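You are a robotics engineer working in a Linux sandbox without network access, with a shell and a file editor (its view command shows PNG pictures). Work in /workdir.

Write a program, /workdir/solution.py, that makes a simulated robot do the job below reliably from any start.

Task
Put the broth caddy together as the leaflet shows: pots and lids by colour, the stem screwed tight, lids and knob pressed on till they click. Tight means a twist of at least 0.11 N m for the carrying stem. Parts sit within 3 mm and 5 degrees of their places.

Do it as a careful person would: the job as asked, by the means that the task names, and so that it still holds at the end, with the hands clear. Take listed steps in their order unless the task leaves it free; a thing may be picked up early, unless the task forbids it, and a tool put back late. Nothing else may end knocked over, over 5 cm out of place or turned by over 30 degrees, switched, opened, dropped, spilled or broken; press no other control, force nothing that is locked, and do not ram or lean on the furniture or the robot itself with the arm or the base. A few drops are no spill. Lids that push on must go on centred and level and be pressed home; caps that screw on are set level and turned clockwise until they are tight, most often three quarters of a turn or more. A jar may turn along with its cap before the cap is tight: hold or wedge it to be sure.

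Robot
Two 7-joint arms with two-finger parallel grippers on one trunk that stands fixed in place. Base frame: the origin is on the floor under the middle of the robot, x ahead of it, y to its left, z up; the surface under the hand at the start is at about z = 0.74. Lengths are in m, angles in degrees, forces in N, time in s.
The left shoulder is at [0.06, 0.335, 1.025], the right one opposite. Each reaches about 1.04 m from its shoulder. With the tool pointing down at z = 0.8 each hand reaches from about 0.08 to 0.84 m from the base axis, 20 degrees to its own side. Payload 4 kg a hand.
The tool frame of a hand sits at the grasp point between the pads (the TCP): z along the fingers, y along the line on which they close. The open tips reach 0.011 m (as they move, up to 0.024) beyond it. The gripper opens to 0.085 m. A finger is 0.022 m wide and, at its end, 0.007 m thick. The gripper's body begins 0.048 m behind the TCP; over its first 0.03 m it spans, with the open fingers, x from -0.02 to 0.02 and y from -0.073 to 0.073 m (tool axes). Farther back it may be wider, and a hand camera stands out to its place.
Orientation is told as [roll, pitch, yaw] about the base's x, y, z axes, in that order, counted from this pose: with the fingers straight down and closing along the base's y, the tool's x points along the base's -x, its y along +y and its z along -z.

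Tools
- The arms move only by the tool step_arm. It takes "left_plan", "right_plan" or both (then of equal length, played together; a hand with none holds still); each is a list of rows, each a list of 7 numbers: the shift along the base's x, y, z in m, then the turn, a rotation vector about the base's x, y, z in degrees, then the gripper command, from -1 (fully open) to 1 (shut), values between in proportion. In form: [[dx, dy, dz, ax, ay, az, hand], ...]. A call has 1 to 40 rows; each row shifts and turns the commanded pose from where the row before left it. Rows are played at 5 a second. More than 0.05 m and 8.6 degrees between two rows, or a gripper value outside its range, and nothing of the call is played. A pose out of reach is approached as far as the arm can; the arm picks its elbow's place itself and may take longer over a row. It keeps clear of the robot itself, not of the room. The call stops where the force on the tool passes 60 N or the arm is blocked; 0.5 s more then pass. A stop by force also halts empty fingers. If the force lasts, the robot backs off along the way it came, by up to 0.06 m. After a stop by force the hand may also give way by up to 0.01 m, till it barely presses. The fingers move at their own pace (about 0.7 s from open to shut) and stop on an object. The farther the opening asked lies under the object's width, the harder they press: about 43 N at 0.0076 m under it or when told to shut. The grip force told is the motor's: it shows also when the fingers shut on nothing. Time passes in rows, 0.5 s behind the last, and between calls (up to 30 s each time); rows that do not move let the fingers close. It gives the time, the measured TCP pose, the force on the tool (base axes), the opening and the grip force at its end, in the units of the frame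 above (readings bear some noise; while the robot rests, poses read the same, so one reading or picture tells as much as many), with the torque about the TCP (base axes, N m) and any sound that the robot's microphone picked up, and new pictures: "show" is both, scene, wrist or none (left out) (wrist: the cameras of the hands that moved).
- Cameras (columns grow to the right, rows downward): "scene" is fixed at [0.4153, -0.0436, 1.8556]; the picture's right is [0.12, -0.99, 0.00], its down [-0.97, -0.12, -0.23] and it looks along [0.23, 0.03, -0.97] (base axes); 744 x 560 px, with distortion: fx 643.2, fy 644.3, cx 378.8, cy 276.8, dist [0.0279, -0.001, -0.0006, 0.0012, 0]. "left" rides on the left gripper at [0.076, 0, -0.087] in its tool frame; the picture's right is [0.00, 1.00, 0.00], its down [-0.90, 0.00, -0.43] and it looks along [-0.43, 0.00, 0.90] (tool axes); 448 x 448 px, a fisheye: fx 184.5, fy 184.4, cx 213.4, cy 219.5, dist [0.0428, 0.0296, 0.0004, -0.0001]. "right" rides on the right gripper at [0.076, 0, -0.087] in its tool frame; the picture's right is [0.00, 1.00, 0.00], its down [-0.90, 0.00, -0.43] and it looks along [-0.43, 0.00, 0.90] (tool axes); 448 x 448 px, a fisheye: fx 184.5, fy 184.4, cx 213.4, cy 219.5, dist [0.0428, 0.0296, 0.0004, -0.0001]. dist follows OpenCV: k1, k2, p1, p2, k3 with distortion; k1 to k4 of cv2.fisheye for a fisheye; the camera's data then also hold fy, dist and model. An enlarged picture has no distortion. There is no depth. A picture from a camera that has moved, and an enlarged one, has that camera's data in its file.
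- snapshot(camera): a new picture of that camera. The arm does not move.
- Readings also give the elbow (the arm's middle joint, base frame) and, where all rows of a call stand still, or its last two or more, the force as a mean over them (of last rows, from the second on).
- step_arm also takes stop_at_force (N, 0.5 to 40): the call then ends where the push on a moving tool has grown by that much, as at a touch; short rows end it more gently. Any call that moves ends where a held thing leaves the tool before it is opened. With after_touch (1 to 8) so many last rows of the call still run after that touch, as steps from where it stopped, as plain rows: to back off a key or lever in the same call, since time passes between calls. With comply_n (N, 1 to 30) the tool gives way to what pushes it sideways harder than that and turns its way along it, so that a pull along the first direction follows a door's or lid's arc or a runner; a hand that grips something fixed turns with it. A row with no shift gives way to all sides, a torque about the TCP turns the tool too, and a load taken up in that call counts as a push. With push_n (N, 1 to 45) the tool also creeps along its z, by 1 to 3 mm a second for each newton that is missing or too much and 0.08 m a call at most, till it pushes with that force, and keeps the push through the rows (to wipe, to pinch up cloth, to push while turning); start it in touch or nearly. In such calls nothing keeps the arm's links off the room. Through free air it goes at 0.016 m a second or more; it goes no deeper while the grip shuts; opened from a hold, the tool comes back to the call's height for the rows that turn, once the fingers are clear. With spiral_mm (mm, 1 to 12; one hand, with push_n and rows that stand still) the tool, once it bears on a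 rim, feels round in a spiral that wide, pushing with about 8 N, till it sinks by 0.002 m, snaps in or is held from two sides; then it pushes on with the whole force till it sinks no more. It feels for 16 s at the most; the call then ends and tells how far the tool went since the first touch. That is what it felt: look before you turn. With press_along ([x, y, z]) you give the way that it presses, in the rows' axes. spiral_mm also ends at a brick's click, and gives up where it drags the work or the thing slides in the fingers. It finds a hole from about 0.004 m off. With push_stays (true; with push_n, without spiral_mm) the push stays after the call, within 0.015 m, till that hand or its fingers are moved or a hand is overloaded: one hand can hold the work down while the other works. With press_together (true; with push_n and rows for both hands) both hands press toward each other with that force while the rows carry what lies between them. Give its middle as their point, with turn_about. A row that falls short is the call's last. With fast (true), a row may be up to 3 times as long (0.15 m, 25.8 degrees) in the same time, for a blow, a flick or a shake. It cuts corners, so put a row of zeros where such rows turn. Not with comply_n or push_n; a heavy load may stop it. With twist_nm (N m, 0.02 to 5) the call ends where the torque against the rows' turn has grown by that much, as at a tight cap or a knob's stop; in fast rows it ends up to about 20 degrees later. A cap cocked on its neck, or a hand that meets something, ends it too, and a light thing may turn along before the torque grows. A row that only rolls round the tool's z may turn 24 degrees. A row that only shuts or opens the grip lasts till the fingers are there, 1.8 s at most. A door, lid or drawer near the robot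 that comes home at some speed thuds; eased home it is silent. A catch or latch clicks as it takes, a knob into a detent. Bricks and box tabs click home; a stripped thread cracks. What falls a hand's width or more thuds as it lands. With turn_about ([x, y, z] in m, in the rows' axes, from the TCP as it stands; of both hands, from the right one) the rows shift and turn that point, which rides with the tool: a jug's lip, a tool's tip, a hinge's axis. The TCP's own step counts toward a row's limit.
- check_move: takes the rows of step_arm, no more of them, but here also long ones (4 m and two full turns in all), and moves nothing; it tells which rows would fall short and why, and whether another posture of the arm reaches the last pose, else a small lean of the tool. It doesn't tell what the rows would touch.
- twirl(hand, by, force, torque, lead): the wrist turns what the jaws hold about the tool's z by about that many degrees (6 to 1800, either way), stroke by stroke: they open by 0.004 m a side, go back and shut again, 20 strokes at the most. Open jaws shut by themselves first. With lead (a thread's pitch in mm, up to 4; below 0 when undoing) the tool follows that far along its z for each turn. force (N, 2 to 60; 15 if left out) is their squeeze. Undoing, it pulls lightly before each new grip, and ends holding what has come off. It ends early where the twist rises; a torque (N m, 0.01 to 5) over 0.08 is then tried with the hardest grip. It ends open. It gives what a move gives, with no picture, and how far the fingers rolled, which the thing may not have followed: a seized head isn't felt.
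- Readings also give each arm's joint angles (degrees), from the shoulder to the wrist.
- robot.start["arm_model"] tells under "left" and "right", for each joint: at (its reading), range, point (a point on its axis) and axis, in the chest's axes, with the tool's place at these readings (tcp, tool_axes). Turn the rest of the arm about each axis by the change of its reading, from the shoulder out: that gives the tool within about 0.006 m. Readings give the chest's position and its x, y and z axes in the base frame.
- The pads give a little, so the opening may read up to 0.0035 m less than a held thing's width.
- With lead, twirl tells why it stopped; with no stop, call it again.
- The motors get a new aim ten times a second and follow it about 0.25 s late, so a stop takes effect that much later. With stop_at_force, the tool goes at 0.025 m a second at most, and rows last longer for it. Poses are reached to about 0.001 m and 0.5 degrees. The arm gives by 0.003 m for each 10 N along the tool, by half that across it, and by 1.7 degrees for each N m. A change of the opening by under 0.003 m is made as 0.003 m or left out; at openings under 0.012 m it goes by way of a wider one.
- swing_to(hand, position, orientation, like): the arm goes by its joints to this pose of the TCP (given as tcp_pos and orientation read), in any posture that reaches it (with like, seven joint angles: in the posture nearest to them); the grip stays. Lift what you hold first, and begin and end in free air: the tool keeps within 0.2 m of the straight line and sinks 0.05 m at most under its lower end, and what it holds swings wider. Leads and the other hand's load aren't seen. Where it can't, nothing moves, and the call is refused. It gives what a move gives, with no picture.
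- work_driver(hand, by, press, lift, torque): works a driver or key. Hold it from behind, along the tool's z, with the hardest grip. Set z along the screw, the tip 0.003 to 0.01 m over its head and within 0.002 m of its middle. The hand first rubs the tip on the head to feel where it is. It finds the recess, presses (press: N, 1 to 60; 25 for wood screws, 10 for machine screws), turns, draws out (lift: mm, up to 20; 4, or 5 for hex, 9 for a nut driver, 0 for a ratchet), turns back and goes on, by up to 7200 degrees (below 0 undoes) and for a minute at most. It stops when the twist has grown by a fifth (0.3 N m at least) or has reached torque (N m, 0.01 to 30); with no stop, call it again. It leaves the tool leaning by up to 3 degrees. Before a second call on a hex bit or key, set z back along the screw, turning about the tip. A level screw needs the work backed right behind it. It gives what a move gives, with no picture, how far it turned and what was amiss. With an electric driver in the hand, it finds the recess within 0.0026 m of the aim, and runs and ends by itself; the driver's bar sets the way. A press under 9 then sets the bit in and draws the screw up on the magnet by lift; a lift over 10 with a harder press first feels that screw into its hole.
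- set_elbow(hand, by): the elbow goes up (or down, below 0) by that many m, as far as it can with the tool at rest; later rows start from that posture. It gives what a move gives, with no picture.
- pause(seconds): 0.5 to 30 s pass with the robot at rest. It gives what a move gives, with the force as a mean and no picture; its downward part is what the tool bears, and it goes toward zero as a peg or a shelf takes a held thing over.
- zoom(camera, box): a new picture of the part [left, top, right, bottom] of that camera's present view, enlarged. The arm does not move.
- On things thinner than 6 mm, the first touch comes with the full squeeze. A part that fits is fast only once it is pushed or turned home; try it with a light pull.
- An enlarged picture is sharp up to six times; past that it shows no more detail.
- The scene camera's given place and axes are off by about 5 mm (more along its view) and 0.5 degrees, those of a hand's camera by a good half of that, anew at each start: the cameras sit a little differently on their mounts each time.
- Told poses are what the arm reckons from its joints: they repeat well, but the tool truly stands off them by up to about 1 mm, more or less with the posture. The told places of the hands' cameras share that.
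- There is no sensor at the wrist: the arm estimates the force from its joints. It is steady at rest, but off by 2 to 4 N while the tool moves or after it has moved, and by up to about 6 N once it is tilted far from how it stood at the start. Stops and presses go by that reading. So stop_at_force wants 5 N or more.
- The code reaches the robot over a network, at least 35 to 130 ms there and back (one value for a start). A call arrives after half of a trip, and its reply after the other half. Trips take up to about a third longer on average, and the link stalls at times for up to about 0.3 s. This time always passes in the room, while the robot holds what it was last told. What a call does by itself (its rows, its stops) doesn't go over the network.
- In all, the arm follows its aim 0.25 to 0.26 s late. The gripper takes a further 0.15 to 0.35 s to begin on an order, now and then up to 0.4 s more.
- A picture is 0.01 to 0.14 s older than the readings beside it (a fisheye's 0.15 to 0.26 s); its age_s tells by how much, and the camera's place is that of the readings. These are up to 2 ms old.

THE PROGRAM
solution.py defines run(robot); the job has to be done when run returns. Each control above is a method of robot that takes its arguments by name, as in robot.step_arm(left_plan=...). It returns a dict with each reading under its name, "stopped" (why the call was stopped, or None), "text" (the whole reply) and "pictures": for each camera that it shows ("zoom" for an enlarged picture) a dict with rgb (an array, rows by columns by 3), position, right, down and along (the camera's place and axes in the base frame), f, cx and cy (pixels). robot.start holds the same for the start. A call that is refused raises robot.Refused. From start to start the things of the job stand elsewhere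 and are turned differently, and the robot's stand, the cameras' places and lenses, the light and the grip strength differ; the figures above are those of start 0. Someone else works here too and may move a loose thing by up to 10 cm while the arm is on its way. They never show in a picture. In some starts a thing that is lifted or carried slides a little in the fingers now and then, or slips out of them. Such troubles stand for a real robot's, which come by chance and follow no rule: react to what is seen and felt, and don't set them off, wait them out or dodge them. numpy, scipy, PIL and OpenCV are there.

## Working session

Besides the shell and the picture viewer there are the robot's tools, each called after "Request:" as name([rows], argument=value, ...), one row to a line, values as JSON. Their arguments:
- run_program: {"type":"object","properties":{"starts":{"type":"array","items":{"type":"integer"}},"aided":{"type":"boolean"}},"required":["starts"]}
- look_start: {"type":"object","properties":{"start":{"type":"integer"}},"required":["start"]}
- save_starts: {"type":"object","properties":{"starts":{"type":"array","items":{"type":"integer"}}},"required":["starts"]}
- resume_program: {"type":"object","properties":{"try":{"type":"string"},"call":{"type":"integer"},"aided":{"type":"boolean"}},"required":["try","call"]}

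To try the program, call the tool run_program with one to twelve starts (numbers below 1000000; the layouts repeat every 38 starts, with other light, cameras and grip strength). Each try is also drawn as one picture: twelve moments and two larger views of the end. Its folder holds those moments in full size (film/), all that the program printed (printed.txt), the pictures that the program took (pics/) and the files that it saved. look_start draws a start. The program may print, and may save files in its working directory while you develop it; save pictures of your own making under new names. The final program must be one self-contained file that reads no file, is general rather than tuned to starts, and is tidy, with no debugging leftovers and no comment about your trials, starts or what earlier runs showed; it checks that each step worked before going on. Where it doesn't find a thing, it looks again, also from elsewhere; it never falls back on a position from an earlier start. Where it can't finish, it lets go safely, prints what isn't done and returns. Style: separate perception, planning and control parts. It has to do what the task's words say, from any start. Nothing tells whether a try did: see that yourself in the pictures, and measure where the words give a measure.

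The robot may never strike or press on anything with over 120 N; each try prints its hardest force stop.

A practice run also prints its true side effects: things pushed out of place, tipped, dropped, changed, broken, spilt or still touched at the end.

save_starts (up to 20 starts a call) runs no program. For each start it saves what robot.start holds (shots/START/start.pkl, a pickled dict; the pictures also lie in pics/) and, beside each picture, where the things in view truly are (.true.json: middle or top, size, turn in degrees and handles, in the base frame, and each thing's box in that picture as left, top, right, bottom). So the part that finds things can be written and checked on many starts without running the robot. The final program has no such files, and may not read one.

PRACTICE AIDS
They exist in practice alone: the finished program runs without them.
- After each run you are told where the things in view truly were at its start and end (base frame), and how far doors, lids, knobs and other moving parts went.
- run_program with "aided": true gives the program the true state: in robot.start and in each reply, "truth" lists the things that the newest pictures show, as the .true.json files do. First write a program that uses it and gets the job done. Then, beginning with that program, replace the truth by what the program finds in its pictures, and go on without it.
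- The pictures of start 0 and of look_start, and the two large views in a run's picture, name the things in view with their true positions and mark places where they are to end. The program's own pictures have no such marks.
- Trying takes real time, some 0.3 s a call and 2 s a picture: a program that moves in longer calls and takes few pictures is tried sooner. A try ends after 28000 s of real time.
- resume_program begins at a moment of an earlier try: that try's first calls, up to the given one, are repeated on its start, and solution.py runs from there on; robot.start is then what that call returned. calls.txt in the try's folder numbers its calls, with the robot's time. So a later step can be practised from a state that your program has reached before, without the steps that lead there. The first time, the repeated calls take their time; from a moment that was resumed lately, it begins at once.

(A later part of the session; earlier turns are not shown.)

```bash
cd /workdir && cat src/30_vision.py src/35_finders.py
```

```text
# ======================================================================================
# Perception: cameras, edges and model fits
# ======================================================================================

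PICTURE_SIZE = 448
FAINT_EDGE = 0.02
FIELD_COSINE = np.cos(np.radians(63))
FIT_PASSES = (0.005, 0.003, 0.002, 0.001, 0.0006, 0.0006)


class Lens:
    """Maps between directions in a camera's frame and pixels."""

    def __init__(self, picture):
        self.f = np.array([picture["f"], picture.get("fy", picture["f"])], float)
        self.centre = np.array([picture["cx"], picture["cy"]], float)
        self.fisheye = picture.get("model") == "fisheye"
        self.k = np.array(picture["dist"], float) if "dist" in picture else np.zeros(4)

    def bend(self, t):
        k, s = self.k, t * t
        if self.fisheye:
            return t * (1 + s * (k[0] + s * (k[1] + s * (k[2] + s * k[3]))))
        return t * (1 + s * (k[0] + s * k[1]))

    def pixels(self, q):
        across = np.maximum(np.hypot(q[..., 0], q[..., 1]), 1e-9)
        if self.fisheye:
            t = np.arctan2(across, q[..., 2])
        else:
            t = across / np.maximum(q[..., 2], 1e-3)
        return q[..., :2] * (self.bend(t) / across)[..., None] * self.f + self.centre

    def directions(self, pixels):
        flat = (pixels - self.centre) / self.f
        grid = np.linspace(0, 1.6 if self.fisheye else 4.0, 800)
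        t = np.interp(np.linalg.norm(flat, axis=-1), self.bend(grid), grid)
        if not self.fisheye:
            t = np.arctan(t)
        return np.concatenate([unit(flat) * np.sin(t)[..., None], np.cos(t)[..., None]], axis=-1)


def told_camera(picture):
    return Pose(picture["position"], Rotation.from_matrix(
        np.array([picture["right"], picture["down"], picture["along"]]).T).as_matrix())


def sample(image, pixels):
    flat = np.asarray(pixels, np.float32).reshape(len(pixels), -1, 2)
    values = cv2.remap(image, flat[..., 0], flat[..., 1], cv2.INTER_LINEAR,
                       borderMode=cv2.BORDER_REPLICATE)
    return values.reshape(pixels.shape[:-1] + image.shape[2:])


class View:
    """A picture, with the camera that took it and the hands that may stand in its way."""

    def __init__(self, picture, mount, hands, cast):
        self.rgb = np.asarray(picture["rgb"], np.float32)
        self.lens = Lens(picture)
        self.told = told_camera(picture)
        self.camera = self.told @ mount
        self.hands = hands
        self.cast = cast
        self.size = np.array(self.rgb.shape[1::-1])
        self.smooth = cv2.GaussianBlur(self.rgb, (0, 0), 0.9)
        self.tone = np.log(self.smooth / cast + 15).astype(np.float32)
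        grain = np.linalg.norm(self.tone[::3, 2:] - self.tone[::3, :-2], axis=2)
        self.faint = max(FAINT_EDGE, float(np.median(grain)))
        self.colours = colour_maps(self)
        self.unexplained = np.ones(self.rgb.shape[:2], np.float32)

    def project(self, points):
        return self.lens.pixels(self.camera.to_local(points))

    def rays(self, pixels):
        return self.lens.directions(pixels) @ self.camera.R.T

    def on_level(self, pixels, z):
        """Where the rays through these pixels meet the level plane at height z."""
        rays = self.rays(pixels)
        return self.camera.p + rays * (z - self.camera.p[2]) / np.minimum(rays[..., 2:], -1e-3)

    def pixel_size(self, point):
        """Metres per pixel round this point."""
        sight = unit(point - self.camera.p)
        steps = turn(shortest_turn(UP, sight)).T[:2] * 0.001
        area = abs(np.linalg.det(self.project(point + steps) - self.project(point)))
        return 0.001 / np.sqrt(area)

    def in_frame(self, points, margin=3):
        local = self.camera.to_local(points)
        pixels = self.lens.pixels(local)
        inside = np.all((pixels > margin) & (pixels < self.size - 1 - margin), axis=-1)
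        return inside & (unit(local)[..., 2] > FIELD_COSINE)

    def behind_hands(self, points):
        hidden = np.zeros(len(points), bool)
        for tool, boxes in self.hands:
            eye = tool.to_local(self.camera.p)
            rays = tool.to_local(points) - eye
            rays = np.where(np.abs(rays) < 1e-9, 1e-9, rays)
            for low, high in boxes:
                a, b = (low - eye) / rays, (high - eye) / rays
                enter, leave = np.minimum(a, b).max(axis=1), np.maximum(a, b).min(axis=1)
                hidden |= (enter < leave) & (enter < 1) & (enter > 0)
        return hidden

    def sees(self, points, others=()):
        """Which points are in the frame and hidden neither by a hand nor by another part."""
        seen = self.in_frame(points) & ~self.behind_hands(points)
        for solid, pose in others:
            seen &= ~solid.hides(pose.to_local(self.camera.p), pose.to_local(points))
        return seen

    def outline(self, shape, pose, others=(), pixels_apart=5):
        """The edges of a shape at this pose that can be seen, and the share they are of all."""
        spacing = np.clip(pixels_apart * self.pixel_size(pose.p), 0.0008, 0.004)
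        local = shape.outline(pose.to_local(self.camera.p), spacing)
        edges = Outline(pose.to_world(local.points), local.tangents @ pose.R.T, local.weights)
        along_sight = np.sum(edges.tangents * unit(edges.points - self.camera.p), axis=1)
        drawn = np.cumsum(np.sqrt(np.maximum(1 - along_sight ** 2, 0)))
        edges = edges[np.diff(np.round(drawn), prepend=0) > 0]
        seen = self.sees(edges.points, others)
        return edges[seen], float(edges.weights[seen].sum() / max(edges.weights.sum(), 1e-9))

    def discount(self, solids, caddy):
        """Marks the edges of things that are known, which are no evidence for anything else."""
        width = max(2, round(0.0075 * self.lens.f[0]))
        for shape, pose in [*solids, (CADDY, caddy)]:
            for pixel in self.project(self.outline(shape, pose, solids, width)[0].points):
                cv2.circle(self.unexplained, np.round(pixel).astype(int).tolist(), width, 0, -1)

    def across(self, edges):
        """Pixels of the edge points and the unit directions across the edges there."""
        pixels = self.project(edges.points)
        along = unit(self.project(edges.points + 0.0002 * edges.tangents) - pixels)
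        return pixels, np.c_[along[:, 1], -along[:, 0]]

    def seek_edges(self, pixels, normals, reach):
        """Looks across each expected edge; gives the offset of the best edge and its clarity."""
        steps = np.arange(-np.ceil(reach) - 2, np.ceil(reach) + 3)
        lines = pixels[:, None] + steps[:, None] * normals[:, None]
        along = np.c_[-normals[:, 1], normals[:, 0]][:, None]
        shifts = (-1.5, 0.0, 1.5)
        tone = sum(sample(self.tone, lines + s * along) for s in shifts) / 3
        light = sum(sample(self.smooth, lines + s * along) for s in shifts) / 3
        rise = np.linalg.norm(tone[:, 2:] - tone[:, :-2], axis=2)
        slope = np.linalg.norm(light[:, 2:] - light[:, :-2], axis=2)
        left, mid, right = slope[:, :-2], slope[:, 1:-1], slope[:, 2:]
        strength = rise[:, 1:-1] * ((mid >= left) & (mid > right))
        nearness = np.exp(-0.5 * (steps[2:-2] / reach) ** 2)
        best = np.argmax(strength / (strength + 0.25) * nearness, axis=1)
        chosen = np.arange(len(best)), best
        left, mid, right, strength = left[chosen], mid[chosen], right[chosen], strength[chosen]
        fine = np.clip(0.5 * (left - right) / np.minimum(left - 2 * mid + right, -1e-6), -0.5, 0.5)
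        return steps[2:-2][best] + fine, ramp(strength, self.faint, 3 * self.faint)


def nudged(pose, step):
    """The pose shifted by step[:3] and turned about its own middle by step[3:]."""
    return Pose(pose.p + step[:3], turn(step[3:]) @ pose.R)


class Fit:
    """A fitted pose and how well the picture bears it out.

    support:  the share of the visible edges that show, leaving aside those of known things
    visible:  the share of the shape's edges that the camera can see
    evidence: the length of edge that shows, less the length that is missing
    """

    def __init__(self, shape, pose, view, others=()):
        self.pose, self.support, self.evidence = pose, 0.0, 0.0
        edges, self.visible = view.outline(shape, pose, others)
        if len(edges) >= 6:
            pixels, normals = view.across(edges)
            offsets, clarity = view.seek_edges(pixels, normals, 2.0)
            slack = max(0.7, 0.0004 / view.pixel_size(pose.p))
            shows = clarity * np.exp(-0.5 * (offsets / slack) ** 2)
            weights = edges.weights * sample(view.unexplained, pixels)
            expected = 0.9 * weights.sum() + 0.1 * edges.weights.sum()
            self.support = float(weights @ shows / expected)
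            self.evidence = float(np.sqrt(weights) @ shows - weights @ (1 - shows))


def fit_pose(view, shape, pose, prior=None, others=(), reaches=FIT_PASSES):
    """Moves a shape until its edges lie on the edges in the picture.

    `prior` maps a pose to residuals, in units of their uncertainty, that hold it to what is
    known otherwise. `reaches` are the search distances of the passes.
    """
    damping = np.diag([1 / 0.01] * 3 + [1 / 0.3] * 3) ** 2
    probes = np.eye(6) * 1e-4
    for reach in reaches:
        edges, _ = view.outline(shape, pose, others)
        if len(edges) < 6:
            break
        pixels, normals = view.across(edges)
        span = float(np.clip(reach / view.pixel_size(pose.p), 1.5, 30))
        offsets, clarity = view.seek_edges(pixels, normals, span)
        moved = [edges.points + d[:3] + np.cross(d[3:], edges.points - pose.p) for d in probes]
        scale = max(0.3 * span, 0.5)
        rows = np.sum((view.project(np.array(moved)) - pixels) * normals, axis=2).T / 1e-4 / scale
        misses, weights = offsets / scale, 0.1 * edges.weights * clarity
        base, pull, step = damping, np.zeros(6), np.zeros(6)
        if prior is not None:
            now = prior(pose)
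            slopes = np.array([prior(nudged(pose, d)) - now for d in probes]).T / 1e-4
            base, pull = base + slopes.T @ slopes, -slopes.T @ now
        for softness in (3.0, 1.5, 1.0, 1.0):
            w = weights / (1 + ((misses - rows @ step) / softness) ** 2) ** 2
            step = np.linalg.solve(base + (rows.T * w) @ rows, pull + (rows.T * w) @ misses)
        pose = nudged(pose, step)
    return Fit(shape, pose, view, others)


def solve_mount(sightings):
    """How a hand camera really sits, from pairs (told camera, caddy in the camera's frame)."""
    first = sightings[0][0] @ sightings[0][1]

    def unpack(x):
        return Pose(x[:3], turn(x[3:6])), Pose([x[6], x[7], CADDY_TOP_Z], turn(UP * x[8]))

    def misses(x):
        mount, caddy = unpack(x)
        out = [x[:3] / 0.003, x[3:6] / np.radians(0.3)]
        for told, seen in sightings:
            found = told @ mount @ seen
            out += [(found.p - caddy.p) / 0.0003, turn_of(found.R @ caddy.R.T) / np.radians(0.1)]
        return np.concatenate(out)

    guess = np.r_[np.zeros(6), first.p[:2], np.radians(azimuth(first.R[:, 0]))]
    solution = least_squares(misses, guess, x_scale=0.001)
    return *unpack(solution.x), float(np.abs(solution.fun[6:]).max())


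# ======================================================================================
# Perception: colours, and the search for the caddy and the parts
# ======================================================================================

WORK_AREA = ((0.21, 0.93), (-0.66, 0.66))  # the ranges of x and y
TOP_CELL = 0.002
SURE_SUPPORT = 0.65
UNDECIDED = 0.3  # the score of an edge that may as well belong to something else


def chroma(rgb, cast):
    """Redness, yellowness and brightness, freed of the camera's colour cast."""
    r, g, b = np.moveaxis((rgb + 2) / cast, -1, 0)
    total = r + g + b
    return (r - g) / total, (r + g - 2 * b) / total, total / 3


def colour_cast(picture):
    """The tint of light and camera, from the least yellow of the bright pixels: the table."""
    rgb = cv2.GaussianBlur(np.asarray(picture["rgb"], np.float32), (0, 0), 1.5).reshape(-1, 3)
    rgb = rgb[(rgb[:, 1] > 0.6 * np.percentile(rgb[:, 1], 85)) & (rgb.max(axis=1) < 250)]
    tints = rgb / rgb.mean(axis=1, keepdims=True)
    return np.median(tints[tints[:, 2] > np.percentile(tints[:, 2], 60)], axis=0)


def colour_maps(view):
    """For each colour, how well every pixel of the view fits it (0 to 1)."""
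    red, yellow, bright = chroma(cv2.GaussianBlur(view.rgb, (0, 0), 1.2), view.cast)
    bright = bright / np.percentile(bright, 80)
    lit = ramp(bright, 0.05, 0.15)
    maps = {"red": lit * ramp(red - 0.3 * yellow, 0.06, 0.15) * ramp(yellow, -0.25, -0.1),
            "yellow": lit * ramp(yellow - 0.8 * red, 0.42, 0.55) * ramp(red, -0.1, -0.02),
            "green": lit * ramp(red, -0.08, -0.16) * ramp(yellow, -0.15, 0.05),
            "blue": lit * ramp(yellow, -0.2, -0.4)}
    plain = 1 - np.max(list(maps.values()), axis=0)
    maps["black"] = plain * ramp(yellow, 0.45, 0.25) * ramp(bright, 0.8, 0.4)
    maps["white"] = plain * lit * ramp(yellow, 0.3, 0.2)
    maps["lit"] = lit
    return {name: image.astype(np.float32) for name, image in maps.items()}


def doubled(directions):
    """Directions with their angle doubled, so that opposite ones agree."""
    x, y = directions[..., 0], directions[..., 1]
    return np.stack([x * x - y * y, 2 * x * y], axis=-1)


def edge_field(tone, blur):
    """Per pixel, the doubled direction of the edge there, as long as the edge is clear."""
    soft = cv2.GaussianBlur(tone, (0, 0), blur)
    slopes = np.stack([cv2.Sobel(soft, cv2.CV_32F, *order, scale=blur / 8)
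                       for order in ((1, 0), (0, 1))], axis=-1)
    field = doubled(slopes).sum(axis=2)
    field /= np.linalg.norm(field, axis=-1, keepdims=True) + 0.035 ** 2
    return cv2.GaussianBlur(field, (0, 0), blur)


class TopView:
    """A level grid over the work area, onto which a view can be laid as if seen from above."""

    def __init__(self, view, z):
        xs, ys = (np.arange(low, high, TOP_CELL) for low, high in WORK_AREA)
        self.points = np.stack(np.broadcast_arrays(xs[None], ys[:, None], z), axis=-1)
        self.pixels = view.project(self.points)
        coarse = self.points[::3, ::3]
        seen = view.sees(coarse.reshape(-1, 3)).reshape(coarse.shape[:2]).astype(np.uint8)
        seen = cv2.erode(seen, np.ones((3, 3), np.uint8))
        self.seen = cv2.resize(seen, (len(xs), len(ys))).astype(np.float32)
        self.edges = edge_field(sample(view.tone, self.pixels), 0.9) * self.seen[..., None]

    def lay(self, image):
        return sample(image, self.pixels) * self.seen

    def peaks(self, score, apart, count):
        score, found = score.copy(), []
        while len(found) < count and score.max() > 0:
            found.append(self.points.reshape(-1, 3)[np.argmax(score)])
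            score[np.linalg.norm(self.points - found[-1], axis=2) < apart] = 0
        return found

    def ring_response(self, radius):
        """At each cell, how much of a circle of this radius round it shows as an edge."""
        reach = int(radius / TOP_CELL) + 2
        offsets = np.stack(np.meshgrid(*[np.arange(-reach, reach + 1.0)] * 2), axis=-1)
        band = np.exp(-0.5 * (np.linalg.norm(offsets, axis=2) - radius / TOP_CELL) ** 2)
        kernel = doubled(unit(offsets)) * (band / band.sum())[..., None]
        return sum(cv2.filter2D(self.edges[..., i], -1, kernel[..., i],
                                borderType=cv2.BORDER_CONSTANT) for i in (0, 1))

    def roundness(self, size):
        """High where edges of all directions meet within about this size."""
        blur = size / TOP_CELL
        amount = cv2.GaussianBlur(np.linalg.norm(self.edges, axis=2), (0, 0), blur)
        return amount - np.linalg.norm(cv2.GaussianBlur(self.edges, (0, 0), blur), axis=2)


def standing_on_table(pose):
    return np.r_[(pose.p[2] - CADDY_TOP_Z) / 0.002, pose.axis[:2] / np.radians(0.5)]


def search_caddy(view, with_pots=False):
    """The likeliest pose of the caddy, from its five rings or pots; which is first stays open."""
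    top = TopView(view, CADDY_TOP_Z)
    rings = np.maximum(top.ring_response(RING_OUTER), 0)
    rings = np.sqrt(rings * np.maximum(top.ring_response(RING_INNER), 0.3 * rings))
    if with_pots:
        rings = np.maximum(rings, TopView(view, POT_TOP_Z + 0.002).ring_response(RING_INNER))
    best = (-1.0, None)
    for yaw in range(0, 72, 2):
        shifts = RINGS @ turn_z(yaw).T / TOP_CELL
        score = sum(cv2.warpAffine(rings, np.array([[1, 0, -x], [0, 1, -y]]), rings.shape[::-1])
                    for x, y, _ in shifts)
        if score.max() > best[0]:
            best = (score.max(), Pose(top.points.reshape(-1, 3)[np.argmax(score)], turn_z(yaw)))
    return best[1]


def ring_colours(view, caddy, others=()):
    """For each ring (rows) and each of COLOURS (columns), how well they match in this view."""
    band = ring_directions(1.0, 0.15)[0] * (RING_INNER + RING_OUTER) / 2
    table = np.zeros((5, len(COLOURS)))
    for k, middle in enumerate(RINGS):
        points = caddy.to_world(middle + band)
        points = points[view.sees(points, others)]
        if len(points) > 5:
            table[k] = [sample(view.colours[c], view.project(points)).mean() for c in COLOURS]
    return table


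def lowest_point(shape, pose):
    return pose.p[2] - shape.depth_below_middle(pose.axis)


def colour_share(view, shape, pose, colour):
    """How much of the shape's picture has this colour; deep shade counts neither way."""
    edges, _ = view.outline(shape, pose)
    if len(edges) < 6:
        return 0.0
    spokes = edges.points - pose.p
    inner = view.project(np.concatenate([pose.p + share * spokes for share in (0.5, 0.8, 0.93)]))
    match, lit = sample(view.colours[colour], inner), sample(view.colours["lit"], inner)
    return float(match.mean() / max(np.maximum(match, lit).mean(), 0.3))


def tinted_spots(view, colour):
    """Places where something round of this colour shows."""
    top = TopView(view, BOARD_Z + 0.015)
    tint = cv2.GaussianBlur(top.lay(view.colours[colour]), (0, 0), 0.012 / TOP_CELL)
    return top.peaks((tint - 0.12) * np.sqrt(np.maximum(top.roundness(0.015), 0)), 0.035, 16)


def plausibility(view, part, pose):
    """Favours the right colour, and the attitudes in which a part usually rests."""
    flat = 1.0 if part.kind.rests_flat(pose) else 0.9
    upright = 1.0 if pose.tilt < 30 or part.shape is STEM else 0.85
    return flat * upright * (0.25 + min(colour_share(view, part.shape, pose, part.colour), 0.75))


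def end_for_end(view, pot):
    """Whether a pot is the other way round, or None if neither end shows well enough to tell.

    A mouth is darker than its rim; a bottom is not.
    """
    way = np.sign((view.camera.p - pot.p) @ pot.axis)
    end = pot.p + way * pot.axis * POT.height / 2
    circle = ring_directions(1.0, 0.15)[0] @ pot.R.T
    tones = []
    for radii, percentile in (((0.006, 0.012, 0.016, 0.019), 25), ((0.0235,), 50)):
        points = end + np.concatenate([radius * circle for radius in radii])
        points = points[view.sees(points)]
        if len(points) < 10 or angle(view.camera.p - end, way * pot.axis) > 71:
            return None
        light = sample(view.smooth, view.project(points)).sum(axis=1)
        tones.append(np.percentile(light, percentile))
    return bool(tones[0] < 0.65 * tones[1]) != (way > 0)


def alike(a, b, shift, degrees):
    """Whether two poses of a part agree within this shift and this angle between their axes."""
    return norm(a.p - b.p) < shift and angle(a.axis, b.axis) < degrees


def clashes(pose, others):
    """Whether another part is known to be at this very place."""
    return any(norm(pose.p - other.p) < 0.02 for _, other in others)


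def guess_poses(view, part, spot, levels, others=()):
    """Slides the part's outline round a spot in each attitude; gives (score, pose), best first."""
    field = edge_field(view.tone, max(0.7, 0.001 / view.pixel_size(spot)))
    field = np.dstack([field * view.unexplained[..., None], 1 - view.unexplained])
    steps = np.arange(-0.024, 0.025, 0.002)
    shifts = np.stack(np.meshgrid(steps, steps, [0.0]), axis=-1).reshape(-1, 3)
    guesses = []
    rough_levels = np.arange(min(levels) + 0.004, max(levels) + 0.01, 0.02)
    for level, axis in itertools.product(rough_levels, part.kind.axes(part.astray)):
        height = level + part.shape.depth_below_middle(axis)
        pose = Pose.of_part(view.on_level(view.project(spot), height), axis)
        edges, share = view.outline(part.shape, pose, others, 0.003 / view.pixel_size(spot))
        if share < 0.4:
            continue
        wanted = np.c_[doubled(view.across(edges)[1]), np.full(len(edges), UNDECIDED)]
        wanted *= (edges.weights / edges.weights.sum())[:, None]
        seen = sample(field, view.project(edges.points + shifts[:, None]))
        scores = np.sum(seen * wanted, axis=(1, 2))
        pose = pose.shifted(shifts[np.argmax(scores)])
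        if not clashes(pose, others):
            guesses.append((scores.max() * plausibility(view, part, pose), pose))
    return sorted(guesses, key=lambda guess: -guess[0])


def variants(pose):
    """Poses that a fit may have missed narrowly: slid along the axis, end for end, or tipped."""
    poses = [Pose.of_part(pose.p + slide * pose.axis, way * pose.axis)
             for way in (1, -1) for slide in (-0.008, -0.004, 0.004, 0.008)]
    return poses + [Pose(pose.p, pose.R @ turn(0.3 * heading(a))) for a in range(0, 360, 90)]


def near(expected, shift, degrees):
    """A prior that holds a pose to the expected one, within about this shift and turn."""
    def prior(pose):
        turned = turn_of(pose.R @ expected.R.T)
        return np.r_[(pose.p - expected.p) / shift, turned / np.radians(degrees)]
    return prior


def resting_between(shape, levels):
    """A prior that has the lowest point of a shape somewhere among these levels."""
    middle, slack = (max(levels) + min(levels)) / 2, (max(levels) - min(levels)) / 4
    return lambda pose: np.r_[lowest_point(shape, pose) - middle] / slack


def resting_flat(shape, level, tilt):
    """A prior that has a shape on this level, on its side (tilt 90) or on one of its ends."""
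    def prior(pose):
        askew = pose.axis[2] if tilt == 90 else pose.axis[:2]
        return np.r_[(lowest_point(shape, pose) - level) / 0.001, askew / 0.002]
    return prior


def search_part(view, part, spot, levels, others=()):
    """The fit of a part that rests near the spot on or between the levels, or None.

    Where the picture leaves a choice, the part is taken to lie flat and as it was last seen.
    """
    shape, kind = part.shape, part.kind
    known = [] if part.pose is None else [part.pose]

    def fitted(start, prior=resting_between(shape, levels)):
        return fit_pose(view, shape, start, prior, others)

    def merit(fit):
        pose = fit.pose
        if fit.visible <= 0.4 or clashes(pose, others):
            return 0.0
        on_a_level = np.abs(lowest_point(shape, pose) - np.array(levels)).min() < 0.0015
        flat = on_a_level and kind.rests_flat(pose)
        stayed = any(alike(pose, last, 0.004, 8) for last in known)
        return (1 + 0.08 * flat + 0.08 * stayed) * fit.evidence * plausibility(view, part, pose)

    guesses = known + [pose for _, pose in guess_poses(view, part, spot, levels, others)]
    if not guesses:
        return None
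    count = 33 if shape is KNOB or part.astray else 7
    best = max(map(fitted, guesses[:count]), key=merit)
    best = max([best, *map(fitted, variants(best.pose))], key=merit)
    starts = [best.pose] + guesses[:2 + len(known)]
    flat_fits = [fitted(pose, resting_flat(shape, level, tilt))
                 for tilt, level, pose in itertools.product(kind.flat_tilts, levels, starts)
                 if abs(pose.tilt - tilt) < 25 and abs(lowest_point(shape, pose) - level) < 0.015]
    best = max([best, *flat_fits], key=merit)
    if shape is POT:
        reverse = end_for_end(view, best.pose)
        if reverse is None:
            reverse = any(angle(best.pose.axis, last.axis) > 160 for last in known)
        if reverse:
            best = Fit(shape, Pose.of_part(best.pose.p, -best.pose.axis), view, others)
    right_colour = colour_share(view, shape, best.pose, part.colour) > 0.35
    return best if best.support > SURE_SUPPORT and right_colour and merit(best) > 0 else None


def search_held(view, part, tool, expected):
    """The fit of a part between the fingers, where it may have slid or swung."""
    def gripped(start, slack):
        def prior(pose):
            held = tool.inverse() @ pose
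            return np.r_[(held.p - start.p) / [0.002 * slack, 0.0007, 0.002 * slack],
                         (held.axis - start.axis) / [0.025 * slack, 0.025, 0.025 * slack]]
        return fit_pose(view, part.shape, tool @ start, prior)

    best = gripped(expected, 1)
    if best.support < 0.8:
        swings, across, outward = (-0.5, -0.25, 0, 0.25, 0.5), (-0.006, 0, 0.006), (0, 0.007, 0.014)
        for swing, x, z in itertools.product(swings, across, outward):
            swung = Pose([x, 0, z + 0.012], turn([0, swing, 0])) @ expected.shifted([0, 0, -0.012])
            fit = gripped(swung, 4)
            if fit.support > best.support + 0.03 and fit.evidence > best.evidence:
                best = fit
    if part.shape is POT and end_for_end(view, best.pose):
        best = gripped(tool.inverse() @ Pose.of_part(best.pose.p, -best.pose.axis), 1)
    return best
```

```bash
cd /workdir && cat src/40_scene.py src/60_control.py
```

```text
# ======================================================================================
# Perception: what is known of the scene, and how the hand cameras keep it up to date
# ======================================================================================


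class Part:
    """One of the twelve parts, and what is known of it."""

    def __init__(self, kind, colour):
        self.kind, self.shape, self.colour = KINDS[kind], KINDS[kind].shape, colour
        self.name = kind if colour == "black" else f"{colour} {kind}"
        self.pose = None  # where it lies loose; None while that isn't known
        self.last_place = None
        self.astray = False  # it fell or went missing, and may lie anywhere and anyhow
        self.mirages = []  # places where it seemed to be, and was not
        self.on_caddy = False
        self.done = False
        self.goes = self.setbacks = 0

    @property
    def floor(self):
        """The level of the surface round the part; one that leans is taken to lean on a board."""
        foot = lowest_point(self.shape, self.pose)
        flat = self.pose.p[0] < BOARDS_FROM_X or self.kind.rests_flat(self.pose)
        return TABLE_Z if flat and foot < (TABLE_Z + BOARD_Z) / 2 else max(BOARD_Z, foot - 0.003)


class Scene:
    """The caddy and its parts."""

    def __init__(self):
        self.caddy = None
        self.ring_of = {}
        self.back_wall = 0.0  # nothing is known of the room beyond the farthest part
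        self.stem, self.knob = Part("stem", "black"), Part("knob", "black")
        self.pots = {colour: Part("pot", colour) for colour in COLOURS}
        self.lids = {colour: Part("lid", colour) for colour in COLOURS}
        self.steps = [[self.stem], [*self.pots.values()], [*self.lids.values()], [self.knob]]
        self.parts = [part for step in self.steps for part in step]

    def seat(self, part):
        """The pose that a part has when it is home."""
        foot = RINGS[self.ring_of[part.colour]] if part.colour in COLOURS else np.zeros(3)
        return self.caddy @ Pose(foot + UP * (part.kind.seat_height + part.shape.height / 2))

    def solids(self, but=None):
        """The (shape, pose) of each part whose place is known."""
        return [(part.shape, self.seat(part) if part.on_caddy else part.pose) for part in self.parts
                if part is not but and (part.on_caddy or part.pose is not None)]

    def round_about(self, spot, part):
        """The solids that may hide some of a part near this spot."""
        body = CADDY_BODY, self.caddy.raised(-CADDY_BODY.height / 2)
        return [(shape, pose) for shape, pose in [*self.solids(but=part), body]
                if level_distance(pose.p, spot) < shape.radius + 0.14]

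    def cloud(self, but=None, caddy=True):
        """Points on the surfaces of everything that a hand must keep clear of."""
        clouds = [pose.to_world(shape.skin) for shape, pose in self.solids(but)]
        if caddy and self.caddy is not None:
            clouds.append(self.caddy.to_world(CADDY_SKIN))
        return np.concatenate(clouds + [np.zeros((0, 3))])

    def levels(self, spot):
        """The heights of the surfaces on which a part may rest near this spot."""
        if level_distance(spot, self.caddy.p) > CADDY_RADIUS + 0.02:
            return [TABLE_Z, BOARD_Z]
        tops = {self.seat(part).p[2] + part.shape.height / 2 for part in self.parts
                if part.on_caddy and part.colour in COLOURS}
        return [TABLE_Z, HOLE_Z, CADDY_TOP_Z, *tops]

    def is_taken(self, spot, part):
        """Whether what shows at this spot is known to be something other than the part."""
        if part.astray:
            places = [(mirage, 0.03) for mirage in part.mirages]
        else:
            places = [(pose.p, shape.radius + 0.008) for shape, pose in self.solids(but=part)]
            places.append((self.caddy.p, CADDY_RADIUS))
        return any(level_distance(spot, middle) < radius for middle, radius in places)

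    def next_part(self):
        """The part to work on; within a step, one that keeps giving trouble waits for the rest."""
        for step in self.steps:
            waiting = [part for part in step if not part.done]
            if waiting:
                return min(waiting, key=lambda part: (part.setbacks // 3, not part.astray))
        return None


class Eyes:
    """The two hand cameras."""

    def __init__(self, robot, arms, scene):
        self.robot, self.arms, self.scene = robot, arms, scene
        self.mounts = {hand: Pose(np.zeros(3)) for hand in SIDES}
        self.casts, self.lenses, self.brackets = {}, {}, {}

    # ---- pictures

    def view(self, hand, picture):
        hands = [(self.arms.tool(side), hand_boxes(self.arms.width(side))) for side in SIDES]
        return View(picture, self.mounts[hand], hands, self.casts[hand])

    def wide(self, hand):
        picture = self.robot.snapshot(camera=hand)["pictures"][hand]
        if hand not in self.casts:
            self.casts[hand], self.lenses[hand] = colour_cast(picture), Lens(picture)
            self.brackets[hand] = self.arms.tool(hand).inverse() @ told_camera(picture)
        return self.view(hand, picture)

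    def close(self, hand, middle, radius):
        """An enlarged view of a ball round this point."""
        camera = self.arms.tool(hand) @ self.brackets[hand] @ self.mounts[hand]
        facing = Pose.of_part(middle, middle - camera.p)
        rim = facing.to_world(radius * ring_directions(1.0, 0.2)[0])
        pixels = self.lenses[hand].pixels(camera.to_local(rim)).clip(0, PICTURE_SIZE)
        box = [int(edge) for edge in (*pixels.min(axis=0), *pixels.max(axis=0))]
        try:
            return self.view(hand, self.robot.zoom(camera=hand, box=box)["pictures"]["zoom"])
        except self.robot.Refused as refusal:
            raise Setback("the place is out of the camera's view") from refusal

    def hiders(self, hand, but=None):
        """The solids that may stand between a camera and the caddy."""
        tool, load = self.arms.tool(hand), self.arms.loads[hand]
        near_by = [(shape, pose) for shape, pose in self.scene.solids(but)
                   if level_distance(pose.p, tool.p) < 0.25]
        return near_by + ([(load.part.shape, tool @ load.held)] if load else [])

    # ---- the caddy

    def find_caddy(self, hand):
        """Searches the whole view for the caddy and reads the colours of its rings."""
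        scene, view = self.scene, self.wide(hand)
        guess = search_caddy(view, any(pot.on_caddy for pot in scene.pots.values()))
        if view.outline(CADDY, guess)[1] < 0.8:
            return False
        view = self.close(hand, guess.p, CADDY_RADIUS)
        matches = ring_colours(view, guess)
        rings, colours = linear_sum_assignment(matches, maximize=True)
        before = scene.caddy, scene.ring_of
        scene.caddy = guess
        scene.ring_of = {COLOURS[colour]: ring for ring, colour in zip(rings, colours)}
        if np.sort(matches[rings, colours])[1] > 0.3 and self.track_caddy(hand, view):
            return True
        scene.caddy, scene.ring_of = before
        return False

    def track_caddy(self, hand, view=None):
        """Measures the caddy anew; false if it is no longer where it was."""
        scene, hiders = self.scene, self.hiders(hand)
        view = view or self.close(hand, scene.caddy.p, CADDY_RADIUS)
        fit = fit_pose(view, CADDY, scene.caddy, standing_on_table, hiders, (0.008,) + FIT_PASSES)
        if fit.support < SURE_SUPPORT or fit.visible < 0.12:
            return False
        matches = ring_colours(view, fit.pose, hiders)
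        for colour, ring in scene.ring_of.items():
            lead = matches[ring].max() - matches[ring, COLOURS.index(colour)]
            if lead > 0.6 and COLOURS[matches[ring].argmax()] != "white":
                return False
        scene.caddy = Pose([*fit.pose.p[:2], CADDY_TOP_Z], turn_z(azimuth(fit.pose.R[:, 0])))
        return True

    def sight_caddy(self, hand):
        """One sighting for solve_mount, or None."""
        view = self.close(hand, self.scene.caddy.p, CADDY_RADIUS + 0.008)
        found = search_caddy(view)
        fifths = round((azimuth(self.scene.caddy.R[:, 0]) - azimuth(found.R[:, 0])) / 72)
        guess = found @ Pose(np.zeros(3), turn_z(72 * fifths))
        fit = fit_pose(view, CADDY, guess, others=self.hiders(hand))
        return (view.told, view.camera.inverse() @ fit.pose) if fit.support > 0.75 else None

    # ---- loose parts

    def likely_places(self, view, part):
        """Up to three places where a wide view shows something like the part, the best first."""
        scene = self.scene
        spots = [spot for spot in tinted_spots(view, part.colour) if not scene.is_taken(spot, part)]
        guesses = []
        for spot in spots[:8 if part.astray or part.colour in ("white", "black") else 3]:
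            others = scene.round_about(spot, part)
            guesses += guess_poses(view, part, spot, scene.levels(spot), others)[:1]
        places = []
        for score, pose in sorted(guesses, key=lambda guess: -guess[0]):
            new = all(norm(pose.p - place) > 0.02 for place in places)
            if score >= 0.35 and new and not scene.is_taken(pose.p, part):
                places.append(pose.p)
        return places[:3]

    def find_parts(self, hand, parts):
        """Searches the whole view for these parts, the boldly coloured ones first."""
        view = self.wide(hand)
        if any(part.astray for part in parts):
            view.discount(self.scene.solids(), self.scene.caddy)
        for part in sorted(parts, key=lambda part: {"white": 1, "black": 2}.get(part.colour, 0)):
            for place in self.likely_places(view, part):
                if self.track_part(hand, part, place):
                    break

    def track_part(self, hand, part, spot):
        """Measures a loose part near this spot; its pose is None if it isn't there.

        For a part that is astray, a weak match counts only if it agrees with the look before.
        """
        scene, before = self.scene, part.pose
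        view = self.close(hand, spot, part.shape.reach + 0.02)
        others = scene.round_about(spot, part)
        if part.astray:
            view.discount(others, scene.caddy)
        fit = search_part(view, part, spot, scene.levels(spot), others)
        found = fit is not None and not scene.is_taken(fit.pose.p, part)
        if part.astray and before is not None:
            found = found and (fit.support > 0.8 or alike(fit.pose, before, 0.008, 20))
            if not found:
                part.mirages.append(before.p)
        part.pose = fit.pose if found else None
        if found:
            part.last_place = part.pose.p
        return found

    def recheck_near(self, hand, spot, but):
        """Measures anew the loose parts in plain view round a spot; gives those that are gone."""
        view, gone = self.wide(hand), []
        for part in self.scene.parts:
            if part is but or part.pose is None or norm(part.pose.p - spot) > 0.2:
                continue
            others = self.scene.round_about(part.pose.p, part)
            in_view = view.outline(part.shape, part.pose, others)[1] > 0.7
            if in_view and not self.track_part(hand, part, part.pose.p):
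                gone.append(part)
        return gone

    # ---- parts in the hand and on the caddy

    def measure_load(self, hand):
        """Measures how the part sits between the fingers now."""
        tool, load = self.arms.tool(hand), self.arms.loads[hand]
        view = self.close(hand, (tool @ load.held).p, load.part.shape.reach + 0.012)
        fit = search_held(view, load.part, tool, load.held)
        if fit.support > 0.5:
            load.held = tool.inverse() @ fit.pose
        return fit.support > 0.5

    def measure_seat(self, hand, part):
        """Where exactly the part has to go, seen from just above that place."""
        scene = self.scene
        if part.shape is not LID:
            if not self.track_caddy(hand):
                raise Setback("the caddy has moved")
            return scene.seat(part)
        pot = scene.pots[part.colour]
        standing = scene.seat(pot)
        view = self.close(hand, standing.p + UP * POT.height / 2, 0.04)
        fit = fit_pose(view, POT_MOUTH, standing, near(standing, 0.001, 0.3),
                       self.hiders(hand, but=pot), FIT_PASSES[2:])
        shift = (fit.pose.p - standing.p) * [1, 1, 0]
        if fit.support < 0.4 or norm(shift) > 0.004:
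            pot.done = False
            raise Setback("its pot is not where it was")
        return scene.seat(part).shifted(shift)

    def is_home(self, hand, part):
        """Whether the part shows at its place on the caddy."""
        seat = self.scene.seat(part)
        view = self.close(hand, seat.p, part.shape.reach + 0.015)
        shape = POT_MOUTH if part.shape is POT else part.shape
        fit = fit_pose(view, shape, seat, near(seat, 0.003, 2.0), self.hiders(hand, but=part))
        if part.shape is POT:
            shows = fit.support > 0.4 and not end_for_end(view, fit.pose)
        else:
            shows = fit.support > 0.55
        off = fit.pose.p - seat.p
        return shows and norm(off[:2]) < 0.006 and abs(off[2]) < 0.003 and fit.pose.tilt < 5


# ======================================================================================
# Control
# ======================================================================================

ROW_SHIFT, ROW_TURN, ROWS_IN_A_CALL = 0.045, 8.4, 40
TOUCH, BUMP = 7, 12  # newtons: an intended touch, and something in the way


def thinned(poses):
    """Leaves out as many of the closely spaced poses as the limits of a row allow."""
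    kept = [poses[0]]
    for pose, following in zip(poses[1:], poses[2:]):
        distance, turning = kept[-1].apart(following)
        if distance > ROW_SHIFT or turning > ROW_TURN:
            kept.append(pose)
    return kept + [poses[-1]]


class Arms:
    """Moves the two arms and keeps their latest readings."""

    def __init__(self, robot):
        self.robot = robot
        self.readings = dict(robot.start)
        self.openings = {hand: OPEN for hand in SIDES}
        self.loads = {hand: None for hand in SIDES}
        self.clicks = 0

    def tool(self, hand):
        turned = Rotation.from_euler("xyz", self.readings[f"{hand}_orientation"], degrees=True)
        return Pose(self.readings[f"{hand}_tcp_pos"], turned.as_matrix() @ TOOL_DOWN)

    def width(self, hand):
        return self.readings[f"{hand}_width"]

    def call(self, control, **arguments):
        try:
            reply = getattr(self.robot, control)(**arguments)
        except self.robot.Refused as refusal:
            raise Setback(f"the robot refused: {refusal}") from refusal
        self.readings.update(reply)
        sounds = " ".join(line for line in reply["text"].splitlines() if line.startswith("heard"))
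        self.clicks += "snap" in sounds or "click" in sounds
        return reply

    def play(self, hand, poses, **guards):
        """Takes the tool through the poses, a row for each; gives why it stopped early, if so."""
        fingers = 1 - 2 * self.openings[hand] / OPEN
        rows = [np.r_[b.p - a.p, np.degrees(turn_of(b.R @ a.R.T)), fingers].tolist()
                for a, b in zip(poses, poses[1:])]
        stopped = None
        for first in range(0, len(rows), ROWS_IN_A_CALL):
            plan = {f"{hand}_plan": rows[first:first + ROWS_IN_A_CALL]}
            stopped = self.call("step_arm", **plan, **guards)["stopped"]
            load = self.loads[hand]
            if load and self.width(hand) < load.width / 2:
                self.loads[hand] = None
                load.part.last_place = (load.part.last_place + 3 * self.tool(hand).p) / 4
                raise Setback("it slipped out of the fingers")
            if stopped:
                break
        return stopped

    def follow(self, hand, legs):
        """Moves through free air, with a moment's rest after each leg so that no corner is cut."""
        legs = [thinned(leg) + leg[-1:] for leg in legs if len(leg) > 2 or leg is legs[-1]]
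        stopped = self.play(hand, [self.tool(hand)] + [pose for leg in legs for pose in leg[1:]])
        if stopped or norm(self.readings[f"{hand}_ft_force"]) > 1.3 * BUMP:
            self.play(hand, sweep(hand, self.tool(hand), self.tool(hand).raised(0.05)))
            raise Setback("the hand met something on its way")

    def move(self, hand, goal, tolerance=0.003):
        """Goes straight to the goal through free air, and corrects what is left over."""
        end = within_reach(hand, goal)
        for _ in range(3):
            distance, turning = self.tool(hand).apart(end)
            if distance < tolerance and turning < 500 * tolerance:
                return
            self.follow(hand, [sweep(hand, self.tool(hand), goal)])
        distance, turning = self.tool(hand).apart(end)
        if distance > 0.006 or turning > 4:
            raise Setback("the arm can't get there")

    def line_up(self, hand, goal):
        """Brings the tool exactly over the goal, at its present height."""
        for _ in range(3):
            above = Pose([*goal.p[:2], self.tool(hand).p[2]], goal.R)
            distance, turning = self.tool(hand).apart(above)
            if distance > 0.00035 or turning > 0.7:
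                self.follow(hand, [sweep(hand, self.tool(hand), above)])

    def feel(self, hand, goal, force):
        """Goes slowly straight to the goal; true if it met this force on the way."""
        poses = sweep(hand, self.tool(hand), goal)
        return bool(self.play(hand, poses + poses[-1:], stop_at_force=force))

    def press(self, hand, force, rows=4, **options):
        """Pushes straight down with this force, which stays on until the next move or press."""
        standing = [self.tool(hand)] * (rows + 1)
        self.play(hand, standing, push_n=force, press_along=[0, 0, -1], **options)

    def ease(self, hand):
        self.press(hand, 1)

    def fingers(self, hand, opening):
        self.openings[hand] = opening
        self.play(hand, [self.tool(hand)] * 2)

    def twirl(self, hand, degrees, **options):
        """Turns what is between the fingers; gives why that stopped early, or an empty text."""
        reply = self.call("twirl", hand=hand, by=degrees, **options)
        self.openings[hand] = self.width(hand)
        return reply["stopped"] or ""
```

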